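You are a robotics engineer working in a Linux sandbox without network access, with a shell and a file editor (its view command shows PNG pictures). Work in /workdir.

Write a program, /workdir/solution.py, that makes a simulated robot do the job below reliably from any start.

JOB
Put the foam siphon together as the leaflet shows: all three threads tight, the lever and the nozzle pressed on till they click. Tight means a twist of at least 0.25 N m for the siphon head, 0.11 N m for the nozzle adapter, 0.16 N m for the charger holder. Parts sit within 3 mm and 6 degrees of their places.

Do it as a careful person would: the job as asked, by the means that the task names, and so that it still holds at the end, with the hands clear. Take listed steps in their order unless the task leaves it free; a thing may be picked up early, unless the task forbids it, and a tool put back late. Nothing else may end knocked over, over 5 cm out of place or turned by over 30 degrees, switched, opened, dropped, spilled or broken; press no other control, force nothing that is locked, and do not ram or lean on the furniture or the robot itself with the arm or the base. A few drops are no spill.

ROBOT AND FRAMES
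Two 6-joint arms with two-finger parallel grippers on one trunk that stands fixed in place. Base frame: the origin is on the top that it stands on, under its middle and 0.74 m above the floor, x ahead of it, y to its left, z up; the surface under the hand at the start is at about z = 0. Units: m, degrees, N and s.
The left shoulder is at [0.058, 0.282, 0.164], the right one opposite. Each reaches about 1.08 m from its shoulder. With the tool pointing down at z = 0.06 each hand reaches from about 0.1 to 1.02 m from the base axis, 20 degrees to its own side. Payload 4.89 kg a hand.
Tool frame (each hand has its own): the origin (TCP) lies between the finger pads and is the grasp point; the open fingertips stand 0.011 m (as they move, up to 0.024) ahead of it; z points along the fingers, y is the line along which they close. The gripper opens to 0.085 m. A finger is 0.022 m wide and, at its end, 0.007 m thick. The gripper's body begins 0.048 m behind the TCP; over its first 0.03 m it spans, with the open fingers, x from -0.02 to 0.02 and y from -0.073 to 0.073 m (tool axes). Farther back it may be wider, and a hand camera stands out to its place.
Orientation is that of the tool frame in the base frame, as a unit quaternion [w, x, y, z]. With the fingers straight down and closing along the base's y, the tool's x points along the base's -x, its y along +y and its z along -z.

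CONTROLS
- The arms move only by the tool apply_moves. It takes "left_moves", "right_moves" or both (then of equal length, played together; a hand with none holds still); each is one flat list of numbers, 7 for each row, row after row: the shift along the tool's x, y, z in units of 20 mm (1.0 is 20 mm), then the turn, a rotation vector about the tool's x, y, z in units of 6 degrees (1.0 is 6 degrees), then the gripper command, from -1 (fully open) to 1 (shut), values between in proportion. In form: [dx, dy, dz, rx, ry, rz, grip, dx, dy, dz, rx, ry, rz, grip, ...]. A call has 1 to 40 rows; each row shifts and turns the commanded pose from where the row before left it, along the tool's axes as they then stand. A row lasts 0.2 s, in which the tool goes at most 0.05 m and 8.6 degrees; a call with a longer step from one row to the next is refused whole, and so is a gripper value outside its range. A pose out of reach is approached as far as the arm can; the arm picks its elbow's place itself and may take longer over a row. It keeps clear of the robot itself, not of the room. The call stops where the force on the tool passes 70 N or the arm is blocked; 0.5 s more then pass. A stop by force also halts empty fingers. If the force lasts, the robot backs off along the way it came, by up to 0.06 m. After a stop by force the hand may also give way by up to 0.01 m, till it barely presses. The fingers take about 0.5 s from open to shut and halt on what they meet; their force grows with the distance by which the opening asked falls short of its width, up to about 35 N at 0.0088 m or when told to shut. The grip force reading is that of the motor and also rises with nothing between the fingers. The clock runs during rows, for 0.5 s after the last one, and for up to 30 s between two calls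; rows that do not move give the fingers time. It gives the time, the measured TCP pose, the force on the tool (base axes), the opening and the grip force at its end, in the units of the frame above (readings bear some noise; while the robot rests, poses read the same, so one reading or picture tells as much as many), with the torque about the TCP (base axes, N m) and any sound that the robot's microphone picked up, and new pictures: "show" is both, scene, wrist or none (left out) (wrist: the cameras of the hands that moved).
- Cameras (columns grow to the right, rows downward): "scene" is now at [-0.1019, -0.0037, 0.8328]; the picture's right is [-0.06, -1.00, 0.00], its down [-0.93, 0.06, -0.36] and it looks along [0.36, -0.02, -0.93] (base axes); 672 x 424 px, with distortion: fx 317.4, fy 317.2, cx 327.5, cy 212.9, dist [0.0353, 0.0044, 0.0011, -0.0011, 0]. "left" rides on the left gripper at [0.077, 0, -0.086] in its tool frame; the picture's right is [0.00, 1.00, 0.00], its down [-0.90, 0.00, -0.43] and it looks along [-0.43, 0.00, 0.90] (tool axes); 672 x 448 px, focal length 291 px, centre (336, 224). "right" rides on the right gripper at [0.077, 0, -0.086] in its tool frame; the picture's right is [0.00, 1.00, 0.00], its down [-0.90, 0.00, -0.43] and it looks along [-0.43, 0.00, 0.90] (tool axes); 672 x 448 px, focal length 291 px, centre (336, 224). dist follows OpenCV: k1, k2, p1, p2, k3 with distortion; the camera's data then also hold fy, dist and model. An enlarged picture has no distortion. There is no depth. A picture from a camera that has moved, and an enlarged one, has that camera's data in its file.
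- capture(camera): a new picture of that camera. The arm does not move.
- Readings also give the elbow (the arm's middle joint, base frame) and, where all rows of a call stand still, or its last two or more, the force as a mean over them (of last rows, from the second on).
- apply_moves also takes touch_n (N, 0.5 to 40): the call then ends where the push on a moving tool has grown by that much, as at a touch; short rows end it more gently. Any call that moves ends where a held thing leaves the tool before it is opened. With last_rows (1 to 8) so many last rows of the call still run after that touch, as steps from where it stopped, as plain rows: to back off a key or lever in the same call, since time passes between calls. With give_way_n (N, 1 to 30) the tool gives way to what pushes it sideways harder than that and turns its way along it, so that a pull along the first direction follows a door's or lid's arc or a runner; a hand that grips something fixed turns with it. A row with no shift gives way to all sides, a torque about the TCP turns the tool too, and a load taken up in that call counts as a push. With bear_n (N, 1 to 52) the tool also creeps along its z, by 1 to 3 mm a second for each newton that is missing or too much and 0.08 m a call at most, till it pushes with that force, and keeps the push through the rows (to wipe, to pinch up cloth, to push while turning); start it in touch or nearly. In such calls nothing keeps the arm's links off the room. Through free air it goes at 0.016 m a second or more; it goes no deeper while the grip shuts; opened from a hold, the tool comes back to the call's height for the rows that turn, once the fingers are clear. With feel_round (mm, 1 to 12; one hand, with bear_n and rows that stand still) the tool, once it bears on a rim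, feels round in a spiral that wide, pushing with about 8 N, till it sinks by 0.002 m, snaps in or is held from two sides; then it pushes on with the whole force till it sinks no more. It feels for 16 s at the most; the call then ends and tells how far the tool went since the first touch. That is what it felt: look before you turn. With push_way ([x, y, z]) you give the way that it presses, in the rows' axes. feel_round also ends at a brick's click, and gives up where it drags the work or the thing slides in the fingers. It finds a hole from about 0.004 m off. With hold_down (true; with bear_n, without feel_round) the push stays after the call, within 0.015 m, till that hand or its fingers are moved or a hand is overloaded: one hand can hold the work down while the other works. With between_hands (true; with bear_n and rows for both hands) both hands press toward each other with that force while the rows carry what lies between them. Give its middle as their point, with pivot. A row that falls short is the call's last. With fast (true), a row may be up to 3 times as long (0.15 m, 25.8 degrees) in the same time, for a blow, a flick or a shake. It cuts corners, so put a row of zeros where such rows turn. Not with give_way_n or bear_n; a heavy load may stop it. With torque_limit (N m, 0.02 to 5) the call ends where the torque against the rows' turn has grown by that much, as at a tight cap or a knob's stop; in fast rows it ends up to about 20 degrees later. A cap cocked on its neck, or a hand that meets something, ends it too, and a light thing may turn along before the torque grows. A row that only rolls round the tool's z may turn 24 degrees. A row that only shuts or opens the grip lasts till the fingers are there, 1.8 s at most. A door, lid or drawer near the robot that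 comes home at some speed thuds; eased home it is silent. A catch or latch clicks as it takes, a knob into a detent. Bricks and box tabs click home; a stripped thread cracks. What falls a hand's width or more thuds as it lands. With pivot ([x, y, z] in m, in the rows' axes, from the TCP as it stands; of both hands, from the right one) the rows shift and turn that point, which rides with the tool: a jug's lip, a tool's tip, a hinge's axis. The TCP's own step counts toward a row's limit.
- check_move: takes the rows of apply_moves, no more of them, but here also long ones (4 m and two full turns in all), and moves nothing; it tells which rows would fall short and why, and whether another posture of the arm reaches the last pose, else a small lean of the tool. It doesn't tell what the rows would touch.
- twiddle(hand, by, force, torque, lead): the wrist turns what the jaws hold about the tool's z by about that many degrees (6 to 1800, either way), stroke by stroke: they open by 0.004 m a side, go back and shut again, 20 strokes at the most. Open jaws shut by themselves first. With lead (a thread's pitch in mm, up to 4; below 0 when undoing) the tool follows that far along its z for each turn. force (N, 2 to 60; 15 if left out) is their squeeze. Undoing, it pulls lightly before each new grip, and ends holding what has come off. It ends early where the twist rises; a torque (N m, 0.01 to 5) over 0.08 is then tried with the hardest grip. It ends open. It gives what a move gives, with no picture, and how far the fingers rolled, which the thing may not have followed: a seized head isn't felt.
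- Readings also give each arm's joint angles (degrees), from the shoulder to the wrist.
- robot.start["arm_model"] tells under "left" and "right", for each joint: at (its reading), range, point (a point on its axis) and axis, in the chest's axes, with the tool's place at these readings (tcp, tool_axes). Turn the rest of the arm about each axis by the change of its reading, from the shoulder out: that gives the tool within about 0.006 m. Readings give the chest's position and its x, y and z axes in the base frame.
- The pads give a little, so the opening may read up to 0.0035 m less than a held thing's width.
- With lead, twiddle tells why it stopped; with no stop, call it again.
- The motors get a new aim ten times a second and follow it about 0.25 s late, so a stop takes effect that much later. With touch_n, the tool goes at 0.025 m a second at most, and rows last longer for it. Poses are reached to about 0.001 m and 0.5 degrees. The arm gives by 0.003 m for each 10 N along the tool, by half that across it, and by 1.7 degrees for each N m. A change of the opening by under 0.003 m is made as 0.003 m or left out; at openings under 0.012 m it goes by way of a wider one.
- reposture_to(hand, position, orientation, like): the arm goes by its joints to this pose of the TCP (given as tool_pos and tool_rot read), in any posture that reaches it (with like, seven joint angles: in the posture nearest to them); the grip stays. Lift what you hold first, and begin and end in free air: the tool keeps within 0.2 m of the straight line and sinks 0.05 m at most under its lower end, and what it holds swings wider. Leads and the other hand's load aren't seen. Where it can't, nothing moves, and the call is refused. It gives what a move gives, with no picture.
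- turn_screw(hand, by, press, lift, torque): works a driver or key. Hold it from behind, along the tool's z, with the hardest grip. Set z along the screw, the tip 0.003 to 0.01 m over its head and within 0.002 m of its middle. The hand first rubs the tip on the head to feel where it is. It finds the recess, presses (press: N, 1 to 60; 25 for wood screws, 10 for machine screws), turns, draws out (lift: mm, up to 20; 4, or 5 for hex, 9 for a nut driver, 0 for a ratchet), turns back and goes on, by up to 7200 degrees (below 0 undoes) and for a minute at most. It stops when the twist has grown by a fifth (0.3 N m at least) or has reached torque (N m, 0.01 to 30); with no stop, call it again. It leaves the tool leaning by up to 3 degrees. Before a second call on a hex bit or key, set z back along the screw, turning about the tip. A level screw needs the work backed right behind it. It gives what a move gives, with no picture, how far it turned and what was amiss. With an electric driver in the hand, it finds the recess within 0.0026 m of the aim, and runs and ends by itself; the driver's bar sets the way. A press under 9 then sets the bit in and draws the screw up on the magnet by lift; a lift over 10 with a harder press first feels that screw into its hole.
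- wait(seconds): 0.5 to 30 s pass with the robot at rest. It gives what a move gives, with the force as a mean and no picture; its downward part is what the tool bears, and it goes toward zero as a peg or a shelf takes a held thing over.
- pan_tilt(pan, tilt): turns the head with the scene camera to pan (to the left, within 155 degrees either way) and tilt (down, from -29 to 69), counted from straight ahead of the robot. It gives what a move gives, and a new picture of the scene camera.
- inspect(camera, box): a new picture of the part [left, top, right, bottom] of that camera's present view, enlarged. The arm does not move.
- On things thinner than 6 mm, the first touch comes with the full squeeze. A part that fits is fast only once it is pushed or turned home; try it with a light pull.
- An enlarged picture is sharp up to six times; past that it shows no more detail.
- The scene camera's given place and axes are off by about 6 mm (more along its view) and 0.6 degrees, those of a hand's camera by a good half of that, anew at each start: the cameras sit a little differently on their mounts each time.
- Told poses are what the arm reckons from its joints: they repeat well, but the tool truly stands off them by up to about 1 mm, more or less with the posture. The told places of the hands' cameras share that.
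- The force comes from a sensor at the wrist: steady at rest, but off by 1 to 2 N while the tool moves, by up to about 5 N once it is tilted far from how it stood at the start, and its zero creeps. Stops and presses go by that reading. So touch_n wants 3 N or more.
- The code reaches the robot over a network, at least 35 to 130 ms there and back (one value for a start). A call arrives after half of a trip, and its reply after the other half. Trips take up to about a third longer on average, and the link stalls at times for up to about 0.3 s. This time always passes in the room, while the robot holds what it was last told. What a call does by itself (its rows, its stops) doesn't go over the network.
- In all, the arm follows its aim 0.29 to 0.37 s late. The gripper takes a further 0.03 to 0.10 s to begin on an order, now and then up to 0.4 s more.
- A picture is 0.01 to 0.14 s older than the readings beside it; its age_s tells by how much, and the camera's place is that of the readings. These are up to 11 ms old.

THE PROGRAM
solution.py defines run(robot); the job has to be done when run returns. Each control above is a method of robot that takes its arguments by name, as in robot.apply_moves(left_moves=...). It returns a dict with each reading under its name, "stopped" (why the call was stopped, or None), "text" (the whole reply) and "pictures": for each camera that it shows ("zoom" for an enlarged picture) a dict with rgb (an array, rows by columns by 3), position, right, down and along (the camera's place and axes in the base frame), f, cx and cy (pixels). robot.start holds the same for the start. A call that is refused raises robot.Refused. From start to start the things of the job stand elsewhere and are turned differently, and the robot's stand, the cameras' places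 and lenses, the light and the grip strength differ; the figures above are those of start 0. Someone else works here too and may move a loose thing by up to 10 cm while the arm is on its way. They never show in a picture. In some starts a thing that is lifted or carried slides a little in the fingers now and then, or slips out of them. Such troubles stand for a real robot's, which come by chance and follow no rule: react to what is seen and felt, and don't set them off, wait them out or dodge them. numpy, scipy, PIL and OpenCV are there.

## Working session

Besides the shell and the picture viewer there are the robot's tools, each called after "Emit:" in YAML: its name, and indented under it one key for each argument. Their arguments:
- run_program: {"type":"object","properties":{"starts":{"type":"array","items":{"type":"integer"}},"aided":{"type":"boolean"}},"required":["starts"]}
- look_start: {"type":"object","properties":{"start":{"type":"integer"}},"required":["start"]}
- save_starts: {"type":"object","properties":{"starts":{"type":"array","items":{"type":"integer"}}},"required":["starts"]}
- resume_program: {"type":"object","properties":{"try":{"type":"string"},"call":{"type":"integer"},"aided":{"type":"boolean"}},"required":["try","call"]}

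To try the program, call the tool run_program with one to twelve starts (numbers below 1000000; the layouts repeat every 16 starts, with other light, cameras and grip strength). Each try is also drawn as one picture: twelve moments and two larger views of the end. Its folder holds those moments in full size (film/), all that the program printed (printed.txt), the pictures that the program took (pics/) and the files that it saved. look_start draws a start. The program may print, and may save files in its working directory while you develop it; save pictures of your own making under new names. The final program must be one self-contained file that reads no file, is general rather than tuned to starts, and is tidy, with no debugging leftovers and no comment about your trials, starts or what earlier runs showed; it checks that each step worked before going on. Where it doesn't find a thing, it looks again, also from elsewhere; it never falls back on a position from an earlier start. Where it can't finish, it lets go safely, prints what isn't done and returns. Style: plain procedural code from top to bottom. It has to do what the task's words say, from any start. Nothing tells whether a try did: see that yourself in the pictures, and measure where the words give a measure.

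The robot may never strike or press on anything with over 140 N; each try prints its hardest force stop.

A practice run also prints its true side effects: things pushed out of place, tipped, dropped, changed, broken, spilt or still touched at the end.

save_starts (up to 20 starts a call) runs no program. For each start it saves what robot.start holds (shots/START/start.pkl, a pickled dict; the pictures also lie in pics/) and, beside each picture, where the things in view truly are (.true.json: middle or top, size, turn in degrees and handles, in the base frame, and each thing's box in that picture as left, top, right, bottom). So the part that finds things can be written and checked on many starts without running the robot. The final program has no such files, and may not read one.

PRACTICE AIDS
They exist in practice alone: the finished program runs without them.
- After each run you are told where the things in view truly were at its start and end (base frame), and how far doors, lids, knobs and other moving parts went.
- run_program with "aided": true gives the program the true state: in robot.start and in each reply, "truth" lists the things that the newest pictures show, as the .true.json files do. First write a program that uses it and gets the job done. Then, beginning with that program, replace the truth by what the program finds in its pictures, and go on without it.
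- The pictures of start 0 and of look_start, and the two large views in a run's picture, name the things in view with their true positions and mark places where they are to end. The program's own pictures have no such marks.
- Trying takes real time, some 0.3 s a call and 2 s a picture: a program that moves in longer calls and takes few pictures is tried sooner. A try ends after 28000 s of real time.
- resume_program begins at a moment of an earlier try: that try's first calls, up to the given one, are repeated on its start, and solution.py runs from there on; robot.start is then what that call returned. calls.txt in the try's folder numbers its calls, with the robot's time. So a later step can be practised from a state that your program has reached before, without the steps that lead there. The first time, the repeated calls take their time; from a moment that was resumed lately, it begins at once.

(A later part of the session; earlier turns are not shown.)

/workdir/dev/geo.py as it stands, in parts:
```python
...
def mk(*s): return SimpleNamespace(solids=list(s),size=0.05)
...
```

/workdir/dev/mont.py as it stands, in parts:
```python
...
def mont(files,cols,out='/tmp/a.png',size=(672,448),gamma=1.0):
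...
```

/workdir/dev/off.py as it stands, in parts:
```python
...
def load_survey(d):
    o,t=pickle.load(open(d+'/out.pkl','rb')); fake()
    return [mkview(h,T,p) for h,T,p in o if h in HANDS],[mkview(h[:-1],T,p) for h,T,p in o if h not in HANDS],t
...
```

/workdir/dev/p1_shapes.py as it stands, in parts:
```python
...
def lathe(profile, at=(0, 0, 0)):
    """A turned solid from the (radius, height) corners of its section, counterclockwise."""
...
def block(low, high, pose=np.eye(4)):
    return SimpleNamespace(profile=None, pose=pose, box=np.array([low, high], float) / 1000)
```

```bash
cd /workdir; cat dev/geo.py dev/off.py dev/t_survey.py dev/mont.py
```

```text
exec(open('dev/off.py').read())
def mk(*s): return SimpleNamespace(solids=list(s),size=0.05)
PADS=mk(*[b for s in (1,-1) for b in (block((-11,min(s*42.55,s*43.8),-26.5),(11,max(s*42.55,s*43.8),11)),block((7.5,min(s*43.8,s*48.9),-26.5),(11,max(s*43.8,s*48.9),7.8)))])
def cal(F):
    for f in (F[:2],F[2:]):
        p,s=search(PADS,f[0].tool,f,grid(.001,.008,.008,.008),.001)
        p,a=fit(PADS,p,f,(.005,)*3+(1,)*3,reaches=(.001,.0005,.00025,.00015),spacing=.0005)
        W.mount[f[0].hand]=inverse(f[0].told)@f[0].tool@inverse(p)@f[0].told
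        print(round(s,2),round(a,2),mm(W.mount[f[0].hand]))
G={
'bottle':(dict(R=29,z1=116,r2=23,z2=128,rn=22,ri=18.5,c=1.2),lambda p:mk(lathe([(0,0),(p.R-3,0),(p.R,3),(p.R,p.z1),(p.r2,p.z2),(p.rn,p.z2),(p.rn,146),(p.ri+p.c,146),(p.ri,146-p.c),(p.ri,p.z2),(25,p.z1),(25,4),(0,4)]))),
'sieve':(dict(rb=17,z1=22,z2=24,rf=22,rc=14.5,ri=11.3),lambda p:mk(lathe([(0,0),(p.rb,0),(p.rb,p.z1),(p.rf,p.z1),(p.rf,p.z2),(p.rc,p.z2),(p.rc,36),(p.ri,36),(p.ri,2),(0,2)]))),
'gasket':(dict(ri=16,R=22,H=5),lambda p:mk(lathe([(p.ri,0),(p.R,0),(p.R,p.H),(p.ri,p.H)]))),
'head':(dict(R=29,H=34,c=1.8,sx=15,sr=11.8,si=10.3,tx=-15.3,tr=7,ti=4.8,th=48,py=-19.5,pw=3.5,ph=42),lambda p:mk(lathe([(23,0),(p.R,0),(p.R,p.H-p.c),(p.R-p.c,p.H),(0,p.H),(0,28),(23,28)]),lathe([(0,p.H),(p.sr,p.H),(p.sr,56),(p.si,56),(p.si,p.H+1),(0,p.H+1)],(p.sx,0,0)),lathe([(0,p.H),(p.tr,p.H),(p.tr,p.th),(p.ti,p.th),(p.ti,p.H+1),(0,p.H+1)],(p.tx,0,0)),block((-p.pw,p.py-p.pw,p.H),(p.pw,p.py+p.pw,p.ph)))),
'valve':(dict(rs=3,z1=13,R=6,c=1),lambda p:mk(lathe([(0,0),(p.rs,0),(p.rs,p.z1),(p.R,p.z1),(p.R,24-p.c),(p.R-p.c,24),(0,24)]))),
'adapter':(dict(ri=7.7,R=10.5,z1=24,r2=8,z2=26,rs=4,c=1),lambda p:mk(lathe([(p.ri,0),(p.R,0),(p.R,p.z1),(p.r2,p.z2),(p.rs,p.z2),(p.rs,36-p.c),(p.rs-p.c,36),(0,36),(0,22),(p.ri,22)]))),
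'charger':(dict(rn=4.2,z1=6,z2=14,R=9,z3=56,r4=6.5,z4=62,r5=2.5),lambda p:mk(lathe([(0,0),(p.rn,0),(p.rn,p.z1),(p.R,p.z2),(p.R,p.z3),(p.r4,p.z4),(p.r5,65),(0,65)]))),
'holder':(dict(ri=12,R=15,z1=56,r2=10),lambda p:mk(lathe([(p.ri,0),(p.R,0),(p.R,p.z1),(p.r2,60),(0,60),(0,54),(p.ri,54)]))),
'nozzle':(dict(ri=4.5,R=8,z1=30,r2=6,rt=4),lambda p:mk(lathe([(p.ri,0),(p.R,0),(p.R,p.z1),(p.r2,42),(p.rt,42)]))),
'lever':(dict(y0=6.5,y1=6.5,H=16,a=36,L=42.5,t=4.3,bz=13,by=6.5),lambda p:mk(block((-8,-p.y0,0),(8,p.y1,p.H)),block((-8,-p.L,-p.t/2),(8,0,p.t/2),shift(0,-p.by/1e3,p.bz/1e3)@turn('x',p.a)))),
}
NAMES=dict(bottle='siphon bottle',sieve='infusion sieve',gasket='head gasket',head='siphon head',valve='piston valve',adapter='nozzle adapter',charger='gas charger',holder='charger holder',nozzle='foam nozzle',lever='siphon lever')
def build(n,d): return G[n][1](SimpleNamespace(**d))
def score(sh,pose,views,reach,B):
    a=t=0
    for v in views:
        P,T,w=outline(sh,pose,v,.0006,B)
        if len(P)<5: continue
        u,n=pixels_and_normals(v,pose,P,T); win=reach*v.f/np.linalg.norm(camera_of(v)[:3,3]-pose[:3,3])
        o,c=find_edges(v,u,n,2*win); a+=(w*c/(1+(o/win)**2)).sum(); t+=w.sum()
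    return a/t
def tune(n,d,pose,views,B,spread=(.003,)*3+(2,2,20)):
    for step,reach in ((1,.0006),(.5,.0004),(.4,.0003),(.2,.0002),(.1,.00015)):
        pose,a=fit(build(n,d),pose,views,spread,reaches=(reach*2,reach*1.5),blockers=B,spacing=.0006)
        best=score(build(n,d),pose,views,reach,B)
        for k in d:
            for sg in (1,-1):
                for it in range(4):
                    e=dict(d); e[k]=round(d[k]+sg*step,2); s=score(build(n,e),pose,views,reach,B)
                    if s<=best+1e-4: break
                    d,best=e,s
    return d,pose,best
if __name__=='__main__':
    V,F,truth=load_survey('runs/007_start0'); cal(F)
    o=pickle.load(open('runs/006_start0/out.pkl','rb')); ims=[]; res={}
    use=dict(bottle=(0,1,2,3),sieve=(0,1,2),gasket=(0,1,3),head=(0,1),valve=(0,1,2),adapter=(0,1,2),charger=(1,2,3),holder=(0,1,3),nozzle=(0,1,2),lever=(0,1,3))
    for n in sys.argv[1:] or G:
        h='left' if n in('charger','adapter') else 'right'
        views=[mkview(h,np.eye(4),o[NAMES[n],i][0]) for i in use[n]]
        t=truth[NAMES[n]]; c=np.array(t['centre']); H=t['size'][2]; d=dict(G[n][0]); sh=build(n,d); best=[]
        for yaw in range(0,360,10) if n in('head','adapter','holder','nozzle','lever') else (0,):
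            if t['tilt']==0: ps=[shift(*c)@turn('z',yaw)@shift(0,0,-H/2)]
            elif n=='lever': ps=[shift(*c)@turn('z',yaw)@turn('y',s)@shift(0,.018,-.003) for s in(90,-90)]
            else: ps=[shift(*c)@turn('z',yaw)@turn('y',90)@shift(0,0,-H/2)]
            best+=[search(sh,p,views,grid(.001,.005,.005,.001),.001) for p in ps]
        pose,s=max(best,key=lambda b:b[1])
        pose,a=fit(sh,pose,views,(.003,)*3+(2,2,20)) if t['tilt'] else fit(sh,pose,views,(.003,)*3+(.1,.1,20))
        d,pose,b=tune(n,d,pose,views,None,(.003,)*3+((2,2,20) if t['tilt'] else (.05,.05,20))); res[n]=(d,pose)
        print(n,round(s,2),round(a,2),round(b,2),d,'mid',apply(pose,[0,0,H/2]),c,'axis',pose[:3,2],flush=True)
        for v in views[:2]:
            im=draw(v,build(n,d),pose,.0007,up=2); c=project(v,apply(pose,[0,-.01*(n=='lever'),H/2]))*2; w=int(v.f*2*max(.022,.62*max(t['size']))/np.linalg.norm(camera_of(v)[:3,3]-pose[:3,3])); ims.append(cv2.getRectSubPix(im,(2*w,2*w),tuple(c)))
    mont(ims,4,size=(500,500))
import pickle,sys,glob,time,os
os.chdir('/workdir'); sys.path.insert(0,'dev')
from mont import mont
for f in sorted(glob.glob('dev/p[0-9]*.py')): exec(compile(open(f).read(),f,'exec'))
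np.set_printoptions(precision=4,suppress=True,linewidth=160)
def fake(start=0):
    s=pickle.load(open(f'shots/{start}/start.pkl','rb')); begin(SimpleNamespace(start=s))
def mkview(h,T,p,opening=0.085):
    W.tool[h]=T; W.opening[h]=opening; return make_view(h,p)
def load_survey(d):
    o,t=pickle.load(open(d+'/out.pkl','rb')); fake()
    return [mkview(h,T,p) for h,T,p in o if h in HANDS],[mkview(h[:-1],T,p) for h,T,p in o if h not in HANDS],t
def draw(view,shape,pose,spacing=0.0007,blockers=None,gamma=0.8,im=None,up=1,col=None):
    if im is None:
        im=(255*(view.rgb[:,:,::-1]/255)**gamma).astype('uint8').copy()
        if up!=1: im=cv2.resize(im,None,fx=up,fy=up,interpolation=cv2.INTER_CUBIC)
    P,T,w=outline(shape,pose,view,spacing,blockers)
    for u,k in zip((project(view,apply(pose,P))+.5)*up-.5,w): cv2.circle(im,tuple((u*16).astype(int)),12,col or ((0,0,255) if k>.6 else (0,255,0)),-1,cv2.LINE_AA,4)
    return im
def mm(p): return (untwist(p)*[1e3,1e3,1e3,57.3,57.3,57.3]).round(2)
import pickle, time
SHAPES={}
LOOKOUTS = [(0.33, 0.10, 0.27, 0, 0), (0.36, -0.10, 0.27, -30, 20), (0.36, -0.10, 0.27, -90, 0), (0.30, -0.30, 0.27, -90, 0), (0.20, -0.12, 0.27, -180, 0),
            (0.22, -0.20, 0.25, -135, -20), (0.36, 0.06, 0.27, -180, 0)]
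def run(robot):
    begin(robot); out=[]; truth={}
    for h in HANDS: straight(h,raised(W.tool[h],max(0.01,.36-W.tool[h][2,3])))
    first='right' if W.tool['right'][1,3]+W.tool['left'][1,3]<0 else 'left'
    park(first); park(OTHER[first])
    for h in HANDS:
        s=SIDE[h]
        for x,y,z,yaw,pitch in LOOKOUTS:
            try: travel(h,shift(x,s*y,z)@turn('z',s*yaw)@turn('y',-pitch)@DOWN)
            except Trouble as e: print(h,x,y,yaw,e,W.reply['text'][:300]); continue
            r=robot.capture(camera=h); take_in(r) if 'left_tool_pos' in r else None
            out.append((h,W.tool[h].copy(),r['pictures'][h]))
            for t in r.get('truth',[]): truth[t['name']]=t
        r=robot.inspect(camera=h,box=[140,260,290,400]); out.append((h+'f',W.tool[h].copy(),r['pictures']['zoom']))
        r=robot.inspect(camera=h,box=[390,260,540,400]); out.append((h+'f',W.tool[h].copy(),r['pictures']['zoom']))
        park(h)
    print(list(r.keys()))
    pickle.dump((out,truth),open('out.pkl','wb'))
import sys,cv2,numpy as np
def mont(files,cols,out='/tmp/a.png',size=(672,448),gamma=1.0):
    ims=[]
    for f in files:
        im=cv2.imread(f) if isinstance(f,str) else f
        s=min(size[0]/im.shape[1],size[1]/im.shape[0]); im=cv2.resize(im,None,fx=s,fy=s,interpolation=cv2.INTER_AREA)
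        c=np.zeros((size[1],size[0],3),np.uint8); c[:im.shape[0],:im.shape[1]]=im[:size[1],:size[0]]
        c=(255*(c/255.)**gamma).astype(np.uint8)
        if isinstance(f,str): cv2.putText(c,f.split('/')[-1][:-4],(4,14),0,0.5,(0,255,255),1)
        ims.append(c)
    while len(ims)%cols: ims.append(np.zeros_like(ims[0]))
    cv2.imwrite(out,np.vstack([np.hstack(ims[i:i+cols]) for i in range(0,len(ims),cols)]))
if __name__=='__main__':
    w=int(sys.argv[2]); mont(sys.argv[4:],int(sys.argv[1]),size=(w,w*2//3),gamma=float(sys.argv[3]))
```

```bash
cd /workdir; ls shots shots/0 runs runs/007_start0; python3 - <<'E'
import json,glob
for f in sorted(glob.glob('shots/0/**/*.true.json',recursive=True)):
    print(f); d=json.load(open(f)); print(json.dumps(d)[:1500])
E
```

```text
runs:
002_start0
003_start0
004_start0
005_start0
006_start0
007_start0
007_start1

runs/007_start0:
calls.txt
film
film.png
out.pkl
pics
printed.txt
solution.py

shots:
0
1
10
11
12
13
14
15
2
3
4
5
6
7
8
9

shots/0:
pics
start.pkl
shots/0/pics/000_left.true.json
{"time_s": 0.0, "things": [{"name": "siphon bottle", "centre": [0.295, 0.043, 0.073], "size": [0.058, 0.058, 0.146], "yaw": -170.0, "tilt": 0, "foot_top_z": [0.0, 0.146]}, {"name": "infusion sieve", "centre": [0.38, 0.203, 0.018], "size": [0.044, 0.044, 0.036], "yaw": -84.0, "tilt": 0, "foot_top_z": [0.0, 0.036]}, {"name": "head gasket", "centre": [0.24, 0.15, 0.023], "size": [0.044, 0.044, 0.005], "yaw": 90.0, "tilt": 0, "foot_top_z": [0.02, 0.025]}, {"name": "piston valve", "centre": [0.178, 0.19, 0.012], "size": [0.012, 0.012, 0.024], "yaw": 179.0, "tilt": 0, "foot_top_z": [0.0, 0.024]}, {"name": "gas charger", "centre": [0.144, -0.162, 0.033], "size": [0.018, 0.018, 0.065], "yaw": 38.0, "tilt": 0, "foot_top_z": [0.0, 0.065]}, {"name":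 "siphon head", "centre": [0.087, 0.148, 0.028], "size": [0.058, 0.058, 0.056], "yaw": 38.0, "tilt": 0, "foot_top_z": [0.0, 0.056]}, {"name": "nozzle adapter", "centre": [0.205, -0.216, 0.011], "size": [0.021, 0.021, 0.036], "yaw": 28.0, "tilt": 90, "foot_top_z": [-0.003, 0.024]}, {"name": "siphon lever", "centre": [0.406, 0.116, 0.008], "size": [0.016, 0.05, 0.03], "yaw": -36.0, "tilt": 90, "foot_top_z": [0.0, 0.016]}, {"name": "charger holder", "centre": [0.161, 0.053, 0.015], "size": [0.03, 0.03, 0.06], "yaw": -117.0, "tilt": 90, "foot_top_z": [0.0, 0.03]}, {"name": "foam nozzle", "centre": [0.111, -0.018, 0.008], "size": [0.016, 0.016, 0.042], "yaw": 63.0, "tilt": 90, "foot_top_z": [0.0, 0.016]}, {"name": "siphon leaflet", "centre": [0.58
shots/0/pics/000_right.true.json
{"time_s": 0.0, "things": [{"name": "siphon bottle", "centre": [0.295, 0.043, 0.073], "size": [0.058, 0.058, 0.146], "yaw": -170.0, "tilt": 0, "foot_top_z": [0.0, 0.146], "box": [544, 0, 574, 6]}, {"name": "infusion sieve", "centre": [0.38, 0.203, 0.018], "size": [0.044, 0.044, 0.036], "yaw": -84.0, "tilt": 0, "foot_top_z": [0.0, 0.036], "box": [642, 34, 672, 70]}, {"name": "head gasket", "centre": [0.24, 0.15, 0.023], "size": [0.044, 0.044, 0.005], "yaw": 90.0, "tilt": 0, "foot_top_z": [0.02, 0.025]}, {"name": "piston valve", "centre": [0.178, 0.19, 0.012], "size": [0.012, 0.012, 0.024], "yaw": 179.0, "tilt": 0, "foot_top_z": [0.0, 0.024]}, {"name": "gas charger", "centre": [0.144, -0.162, 0.033], "size": [0.018, 0.018, 0.065], "yaw": 38.0, "tilt": 0, "foot_top_z": [0.0, 0.065]}, {"name": "siphon head", "centre": [0.087, 0.148, 0.028], "size": [0.058, 0.058, 0.056], "yaw": 38.0, "tilt": 0, "foot_top_z": [0.0, 0.056]}, {"name": "nozzle adapter", "centre": [0.205, -0.216, 0.011], "size": [0.021, 0.021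, 0.036], "yaw": 28.0, "tilt": 90, "foot_top_z": [-0.003, 0.024]}, {"name": "siphon lever", "centre": [0.406, 0.116, 0.008], "size": [0.016, 0.05, 0.03], "yaw": -36.0, "tilt": 90, "foot_top_z": [0.0, 0.016], "box": [572, 57, 607, 86]}, {"name": "charger holder", "centre": [0.161, 0.053, 0.015], "size": [0.03, 0.03, 0.06], "yaw": -117.0, "tilt": 90, "foot_top_z": [0.0, 0.03]}, {"name": "foam nozzle", "centre": [0.111, -0.018, 0.008], "size": [0.016, 0.016, 0.042], "yaw": 63.0, "til
shots/0/pics/000_scene.true.json
{"time_s": 0.0, "things": [{"name": "siphon bottle", "centre": [0.295, 0.043, 0.073], "size": [0.058, 0.058, 0.146], "yaw": -170.0, "tilt": 0, "foot_top_z": [0.0, 0.146], "box": [287, 158, 312, 201]}, {"name": "infusion sieve", "centre": [0.38, 0.203, 0.018], "size": [0.044, 0.044, 0.036], "yaw": -84.0, "tilt": 0, "foot_top_z": [0.0, 0.036], "box": [237, 157, 253, 173]}, {"name": "head gasket", "centre": [0.24, 0.15, 0.023], "size": [0.044, 0.044, 0.005], "yaw": 90.0, "tilt": 0, "foot_top_z": [0.02, 0.025], "box": [254, 201, 271, 216]}, {"name": "piston valve", "centre": [0.178, 0.19, 0.012], "size": [0.012, 0.012, 0.024], "yaw": 179.0, "tilt": 0, "foot_top_z": [0.0, 0.024], "box": [245, 229, 250, 235]}, {"name": "gas charger", "centre": [0.144, -0.162, 0.033], "size": [0.018, 0.018, 0.065], "yaw": 38.0, "tilt": 0, "foot_top_z": [0.0, 0.065], "box": [377, 229, 387, 240]}, {"name": "siphon head", "centre": [0.087, 0.148, 0.028], "size": [0.058, 0.058, 0.056], "yaw": 38.0, "tilt": 0, "foot_top_z": [0.0, 0.056], "box": [250, 252, 275, 277]}, {"name": "nozzle adapter", "centre": [0.205, -0.216, 0.011], "size": [0.021, 0.021, 0.036], "yaw": 28.0, "tilt": 90, "foot_top_z": [-0.003, 0.024], "box": [390, 211, 404, 222]}, {"name": "siphon lever", "centre": [0.406, 0.116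, 0.008], "size": [0.016, 0.05, 0.03], "yaw": -36.0, "tilt": 90, "foot_top_z": [0.0, 0.016], "box": [268, 153, 285, 165]}, {"name": "charger holder", "centre": [0.161, 0.053, 0.015], "size": [0.03, 0.03, 0.06], "yaw": -
```

View /workdir/start0/pics/000_scene.png

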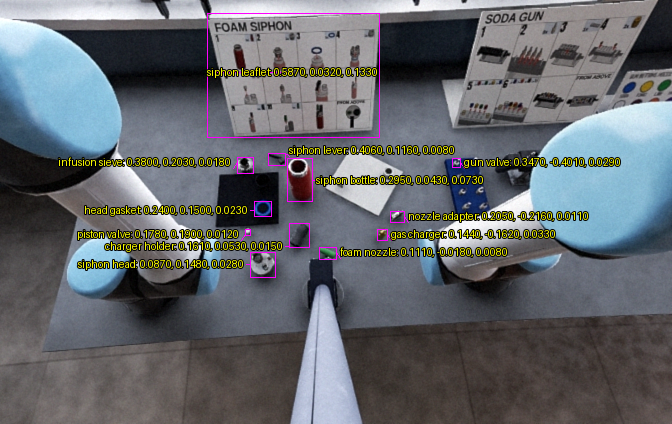

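```bash
cd /workdir; cat > /tmp/v.py <<'E'
exec(open('dev/off.py').read())
o=pickle.load(open('runs/006_start0/out.pkl','rb'))
print([k for k in o.keys()][:60])
ims=[o[n,i][0]['rgb'][:,:,::-1].astype('uint8') for n,i in (('head gasket',0),('head gasket',1),('head gasket',3),('siphon head',0),('siphon head',1),('infusion sieve',1))]
mont(ims,3,gamma=0.7)
E
python3 /tmp/v.py
```

```text
['g0', 'g1', 'g2', ('charger holder', 0), ('charger holder', 1), ('charger holder', 2), ('charger holder', 3), ('foam nozzle', 0), ('foam nozzle', 1), ('foam nozzle', 2), ('siphon head', 0), ('siphon head', 1), ('piston valve', 0), ('piston valve', 1), ('piston valve', 2), ('head gasket', 0), ('head gasket', 1), ('head gasket', 2), ('head gasket', 3), ('siphon bottle', 0), ('siphon bottle', 1), ('siphon bottle', 2), ('siphon bottle', 3), ('siphon lever', 0), ('siphon lever', 1), ('siphon lever', 2), ('siphon lever', 3), ('infusion sieve', 0), ('infusion sieve', 1), ('infusion sieve', 2), ('gas charger', 0), ('gas charger', 1), ('gas charger', 2), ('gas charger', 3), ('nozzle adapter', 0), ('nozzle adapter', 1), ('nozzle adapter', 2)]
```

View /tmp/a.png

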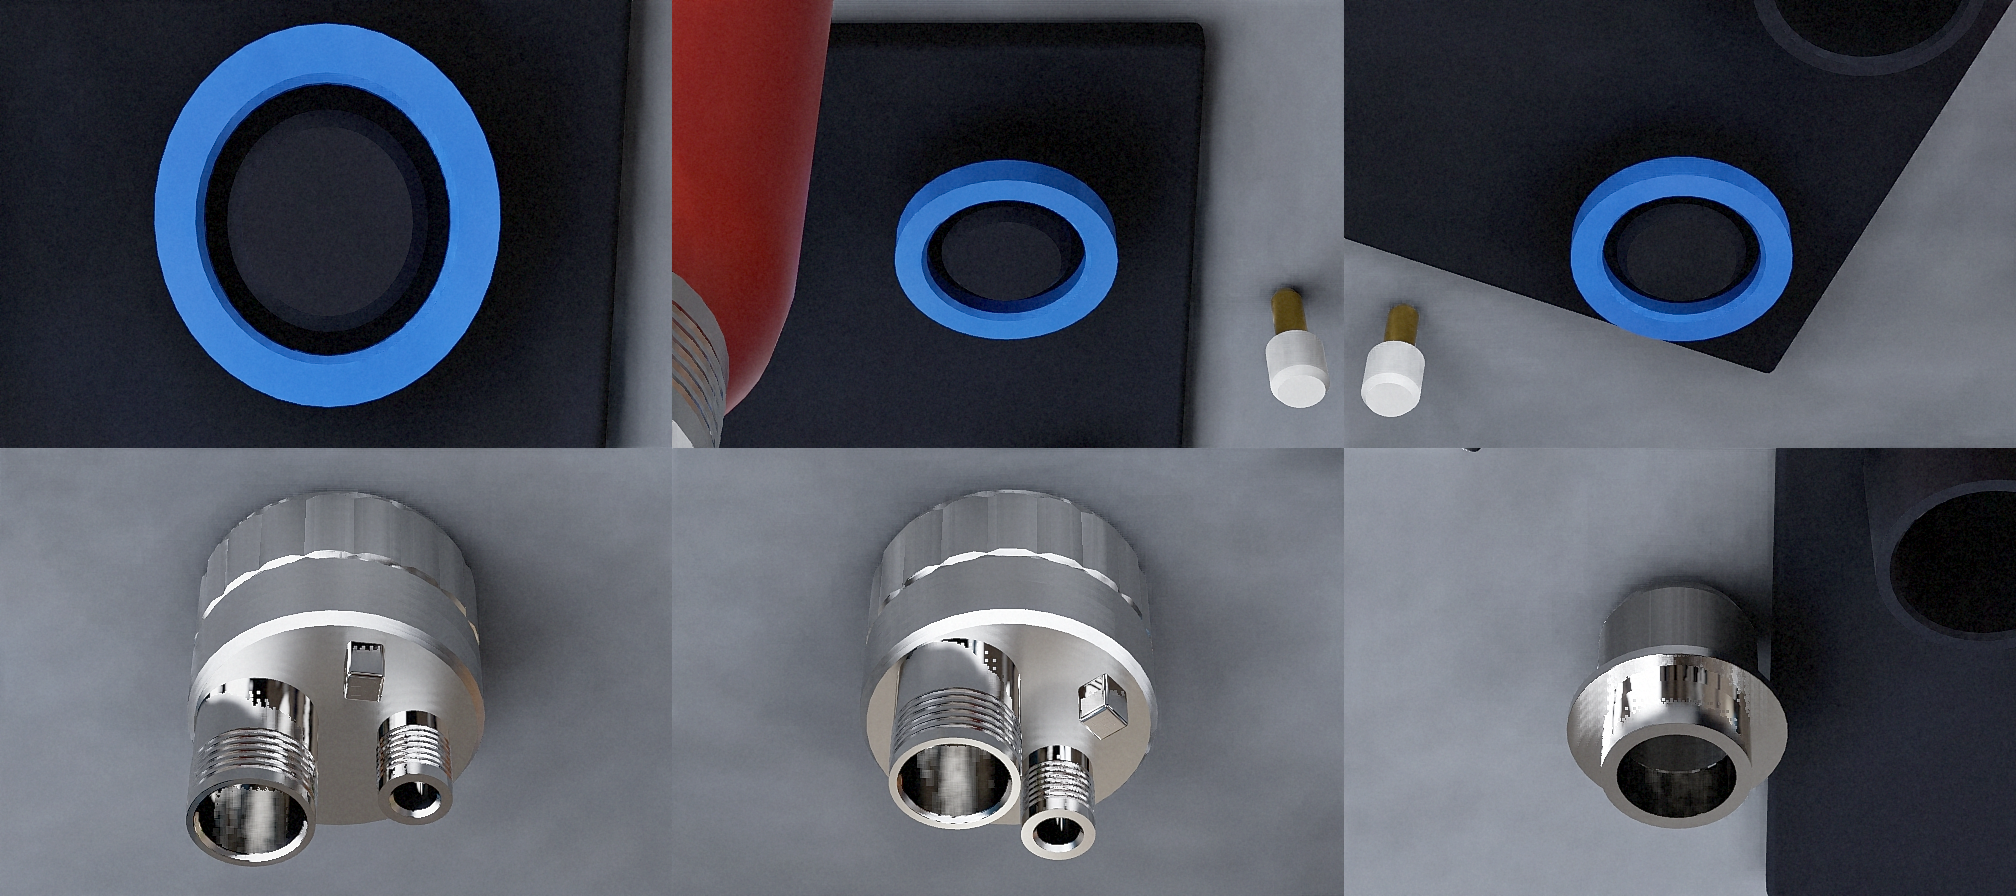

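```bash
cd /workdir; python3 - <<'E'
import re
s=open('dev/geo.py').read()
s=s.replace("dict(rb=17,z1=22,z2=24,rf=22,rc=14.5,ri=11.3)","dict(rb=16,z1=24,z2=26,rf=22,rc=15,ri=11.5)")
s=s.replace("py=-19.5,pw=3.5,ph=42","py=-20.5,ph=42").replace("p.pw","3.5")
s=s.replace("dict(rs=3,z1=13,R=6,c=1),lambda p:mk(lathe([(0,0),(p.rs,0),(p.rs,p.z1)","dict(rs=3.5,z1=14,R=6,c=1.2,c0=.8),lambda p:mk(lathe([(0,0),(p.rs-p.c0,0),(p.rs,p.c0),(p.rs,p.z1)")
open('dev/geo.py','w').write(s)
E
time python3 dev/geo.py sieve head valve adapter nozzle lever
```

```text
0.51 0.64 [-1.58  0.14 -3.04  0.29 -0.2  -0.37]
0.5 0.56 [ 1.99 -0.22  4.9   0.39 -0.26 -0.15]
sieve 0.46 0.57 0.43 {'rb': 15.8, 'z1': 23.9, 'z2': 26.5, 'rf': 22.1, 'rc': 15, 'ri': 11.7} mid [0.3801 0.2023 0.0182] [0.38  0.203 0.018] axis [-0.0013  0.0009  1.    ]
head 0.36 0.64 0.49 {'R': 29, 'H': 34, 'c': 1.7, 'sx': 15, 'sr': 11.8, 'si': 10.3, 'tx': -15.3, 'tr': 7, 'ti': 4.8, 'th': 48, 'py': -20.1, 'ph': 40.9} mid [0.0871 0.1479 0.0283] [0.087 0.148 0.028] axis [0.0007 0.0006 1.    ]
valve 0.49 0.55 0.52 {'rs': 3.5, 'z1': 14.1, 'R': 6.2, 'c': 1.4, 'c0': 1.8} mid [0.1784 0.1897 0.0118] [0.178 0.19  0.012] axis [-0.0001 -0.0009  1.    ]
adapter 0.28 0.47 0.38 {'ri': 9.3, 'R': 9.8, 'z1': 24, 'r2': 7.5, 'z2': 26, 'rs': 3.6, 'c': 0.6} mid [ 0.205  -0.2165  0.0103] [ 0.205 -0.216  0.011] axis [ 0.479  -0.8776  0.0197]
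nozzle 0.48 0.61 0.51 {'ri': 7.7, 'R': 7.8, 'z1': 28.4, 'r2': 6.5, 'rt': 4.4} mid [ 0.1113 -0.0182  0.0078] [ 0.111 -0.018  0.008] axis [ 0.4513  0.8924 -0.0059]
lever 0.41 0.6 0.49 {'y0': 6.6, 'y1': 6.5, 'H': 16, 'a': 36, 'L': 43.0, 't': 4.2, 'bz': 13, 'by': 6.5} mid [0.3983 0.094  0.0074] [0.406 0.116 0.008] axis [ 0.5124 -0.8586 -0.0145]
real	0m8.549s
user	0m8.750s
sys	0m0.260s
```

View /tmp/a.png

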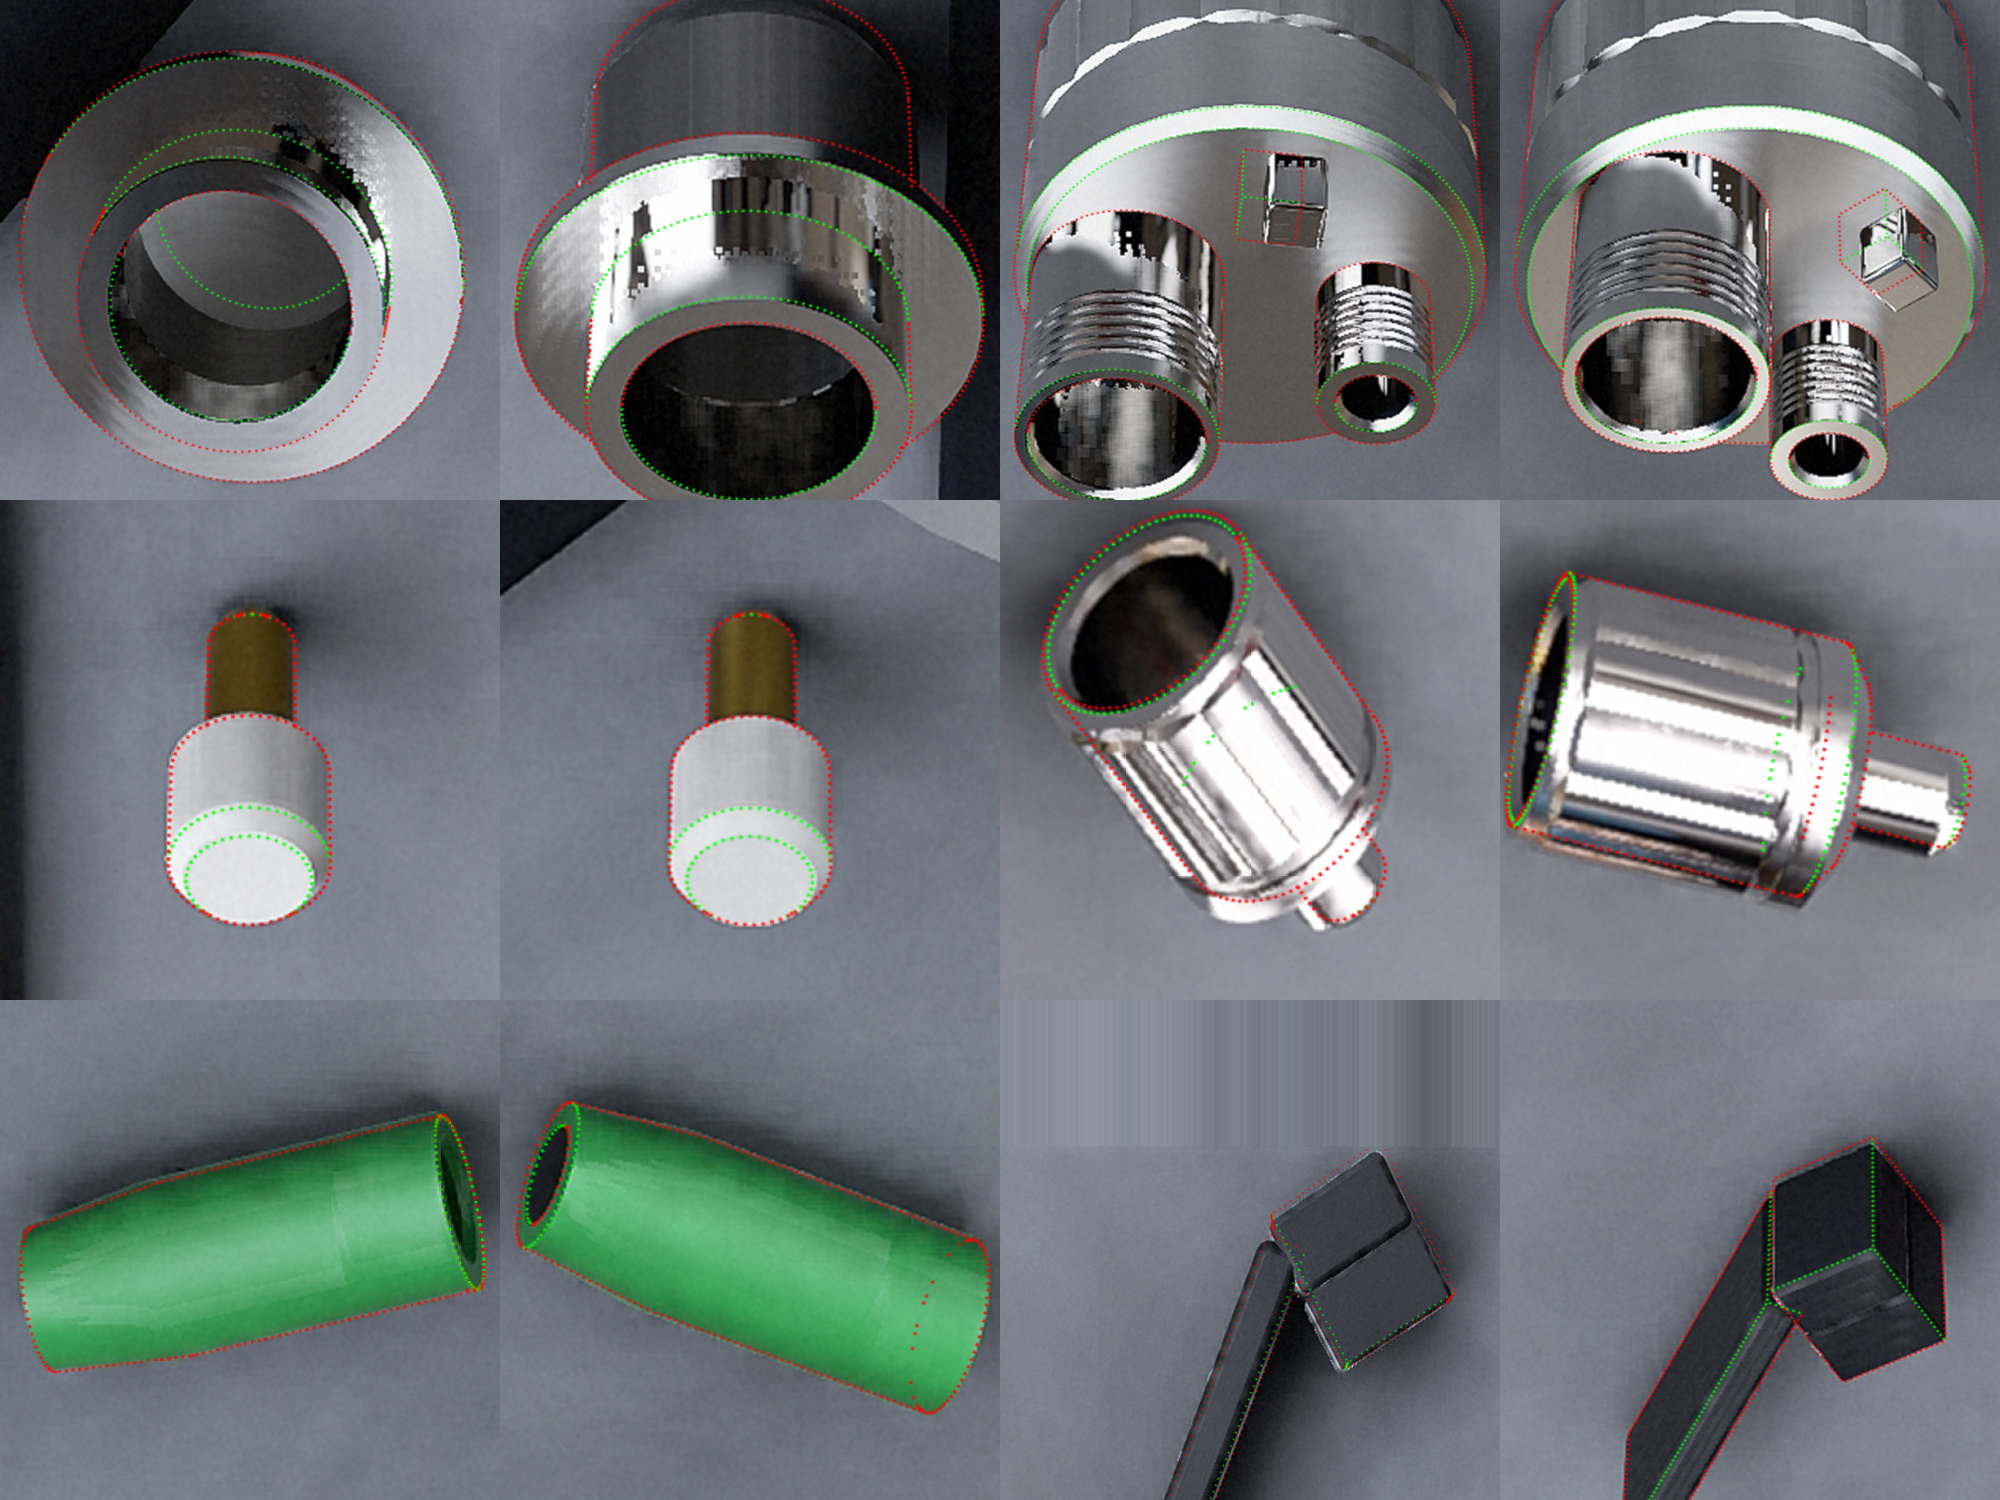

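```bash
cd /workdir; python3 - <<'E'
s=open('dev/geo.py').read()
s=s.replace("py=-20.5,ph=42","px=-3,py=-20,ph=42,pw=3.2").replace("block((-3.5,p.py-3.5,p.H),(3.5,p.py+3.5,p.ph))","block((p.px-max(p.pw,2.8),p.py-max(p.pw,2.8),p.H),(p.px+max(p.pw,2.8),p.py+max(p.pw,2.8),p.ph))")
a=s.index("'adapter':"); b=s.index("'charger':")
s=s[:a]+"'adapter':(dict(ri=7.5,r0=9.5,z0=1,z1=24.5,r2=9,z2=26,rs=4,c=.8),lambda p:mk(lathe([(min(p.ri,8),0),(p.r0,0),(10.5,p.z0),(10.5,p.z1),(p.r2,p.z2),(p.rs,p.z2),(p.rs,36-p.c),(p.rs-p.c,36),(0,36),(0,22),(min(p.ri,8),22)]))),\n"+s[b:]
s=s.replace("for v in views[:2]:","for v in views[:3]:").replace("mont(ims,4,size=(500,500))","mont(ims,3,size=(660,660))")
open('dev/geo.py','w').write(s)
E
time python3 dev/geo.py adapter head
```

```text
0.51 0.64 [-1.58  0.14 -3.04  0.29 -0.2  -0.37]
0.5 0.56 [ 1.99 -0.22  4.9   0.39 -0.26 -0.15]
adapter 0.29 0.4 0.36 {'ri': 8.5, 'r0': 9.6, 'z0': 4.6, 'z1': 20.4, 'r2': 7.7, 'z2': 26, 'rs': 4.2, 'c': 1.2} mid [ 0.2049 -0.2164  0.0109] [ 0.205 -0.216  0.011] axis [ 0.4624 -0.8866 -0.0103]
head 0.38 0.66 0.51 {'R': 29, 'H': 34, 'c': 1.7, 'sx': 15, 'sr': 11.8, 'si': 10.3, 'tx': -15.3, 'tr': 7, 'ti': 4.8, 'th': 48, 'px': -3, 'py': -20.7, 'ph': 42, 'pw': 2.2} mid [0.0871 0.1479 0.0283] [0.087 0.148 0.028] axis [0.0008 0.0004 1.    ]
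real	0m5.328s
user	0m5.604s
sys	0m0.152s
```

View /tmp/a.png

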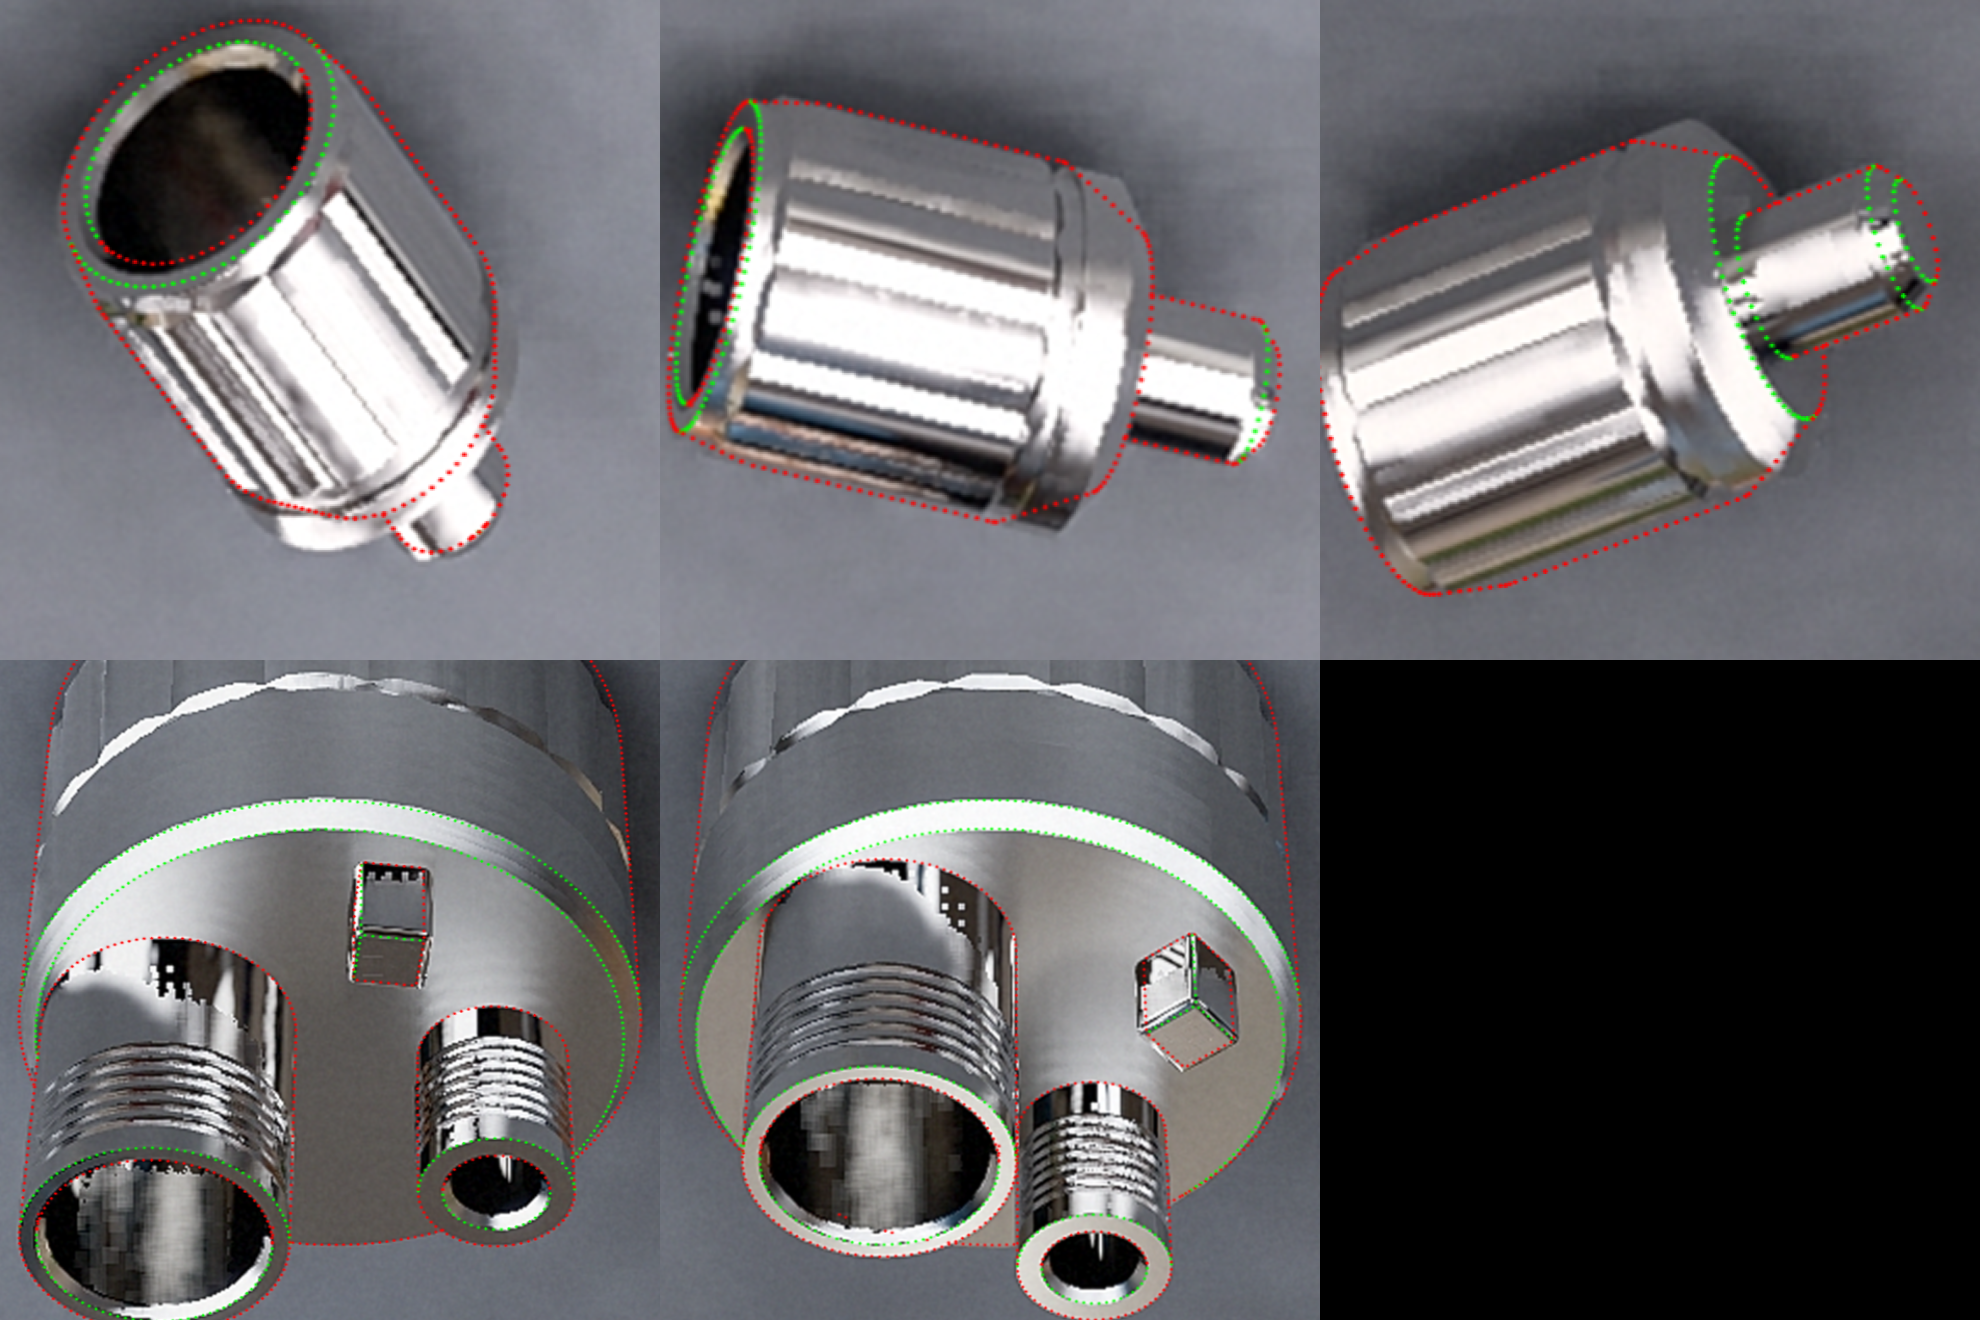

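```bash
cd /workdir; cat > /tmp/v.py <<'E'
exec(open('dev/off.py').read())
V,F,truth=load_survey('runs/007_start0')
for k,t in truth.items():
    if 'rack' in k or 'leaf' in k: print(t)
V1,F1,truth1=load_survey('runs/007_start1')
for k,t in truth1.items():
    if 'rack' in k or 'leaf' in k: print(t)
ims=[v.rgb[:,:,::-1] for v in (V[0],V[2],V[6],V[7],V[9],V[13],V1[0],V1[6],V1[13])]
mont(ims,3,gamma=0.6)
E
python3 /tmp/v.py
```

```text
{'name': 'sieve rack', 'centre': [0.28, 0.195, 0.017], 'size': [0.17, 0.16, 0.034], 'yaw': -90.0, 'tilt': 0, 'foot_top_z': [0.0, 0.034]}
{'name': 'siphon leaflet', 'centre': [0.587, 0.032, 0.133], 'size': [0.42, 0.193, 0.265], 'yaw': -90.0, 'tilt': 0, 'foot_top_z': [0.0, 0.265]}
{'name': 'charger rack', 'centre': [0.32, -0.138, 0.019], 'size': [0.17, 0.16, 0.038], 'yaw': -123.0, 'tilt': 0, 'foot_top_z': [0.0, 0.038]}
{'name': 'valve rack', 'centre': [0.28, -0.425, 0.008], 'size': [0.09, 0.18, 0.016], 'yaw': -90.0, 'tilt': 0, 'foot_top_z': [0.0, 0.016]}
{'name': 'sieve rack', 'centre': [0.281, 0.263, 0.017], 'size': [0.17, 0.16, 0.034], 'yaw': -82.0, 'tilt': 0, 'foot_top_z': [0.0, 0.034]}
{'name': 'charger rack', 'centre': [0.302, -0.065, 0.019], 'size': [0.17, 0.16, 0.038], 'yaw': -79.0, 'tilt': 0, 'foot_top_z': [0.0, 0.038]}
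{'name': 'siphon leaflet', 'centre': [0.588, 0.215, 0.133], 'size': [0.42, 0.193, 0.265], 'yaw': -100.0, 'tilt': 0, 'foot_top_z': [0.0, 0.265]}
{'name': 'valve rack', 'centre': [0.28, -0.325, 0.008], 'size': [0.09, 0.18, 0.016], 'yaw': -90.0, 'tilt': 0, 'foot_top_z': [0.0, 0.016]}
```

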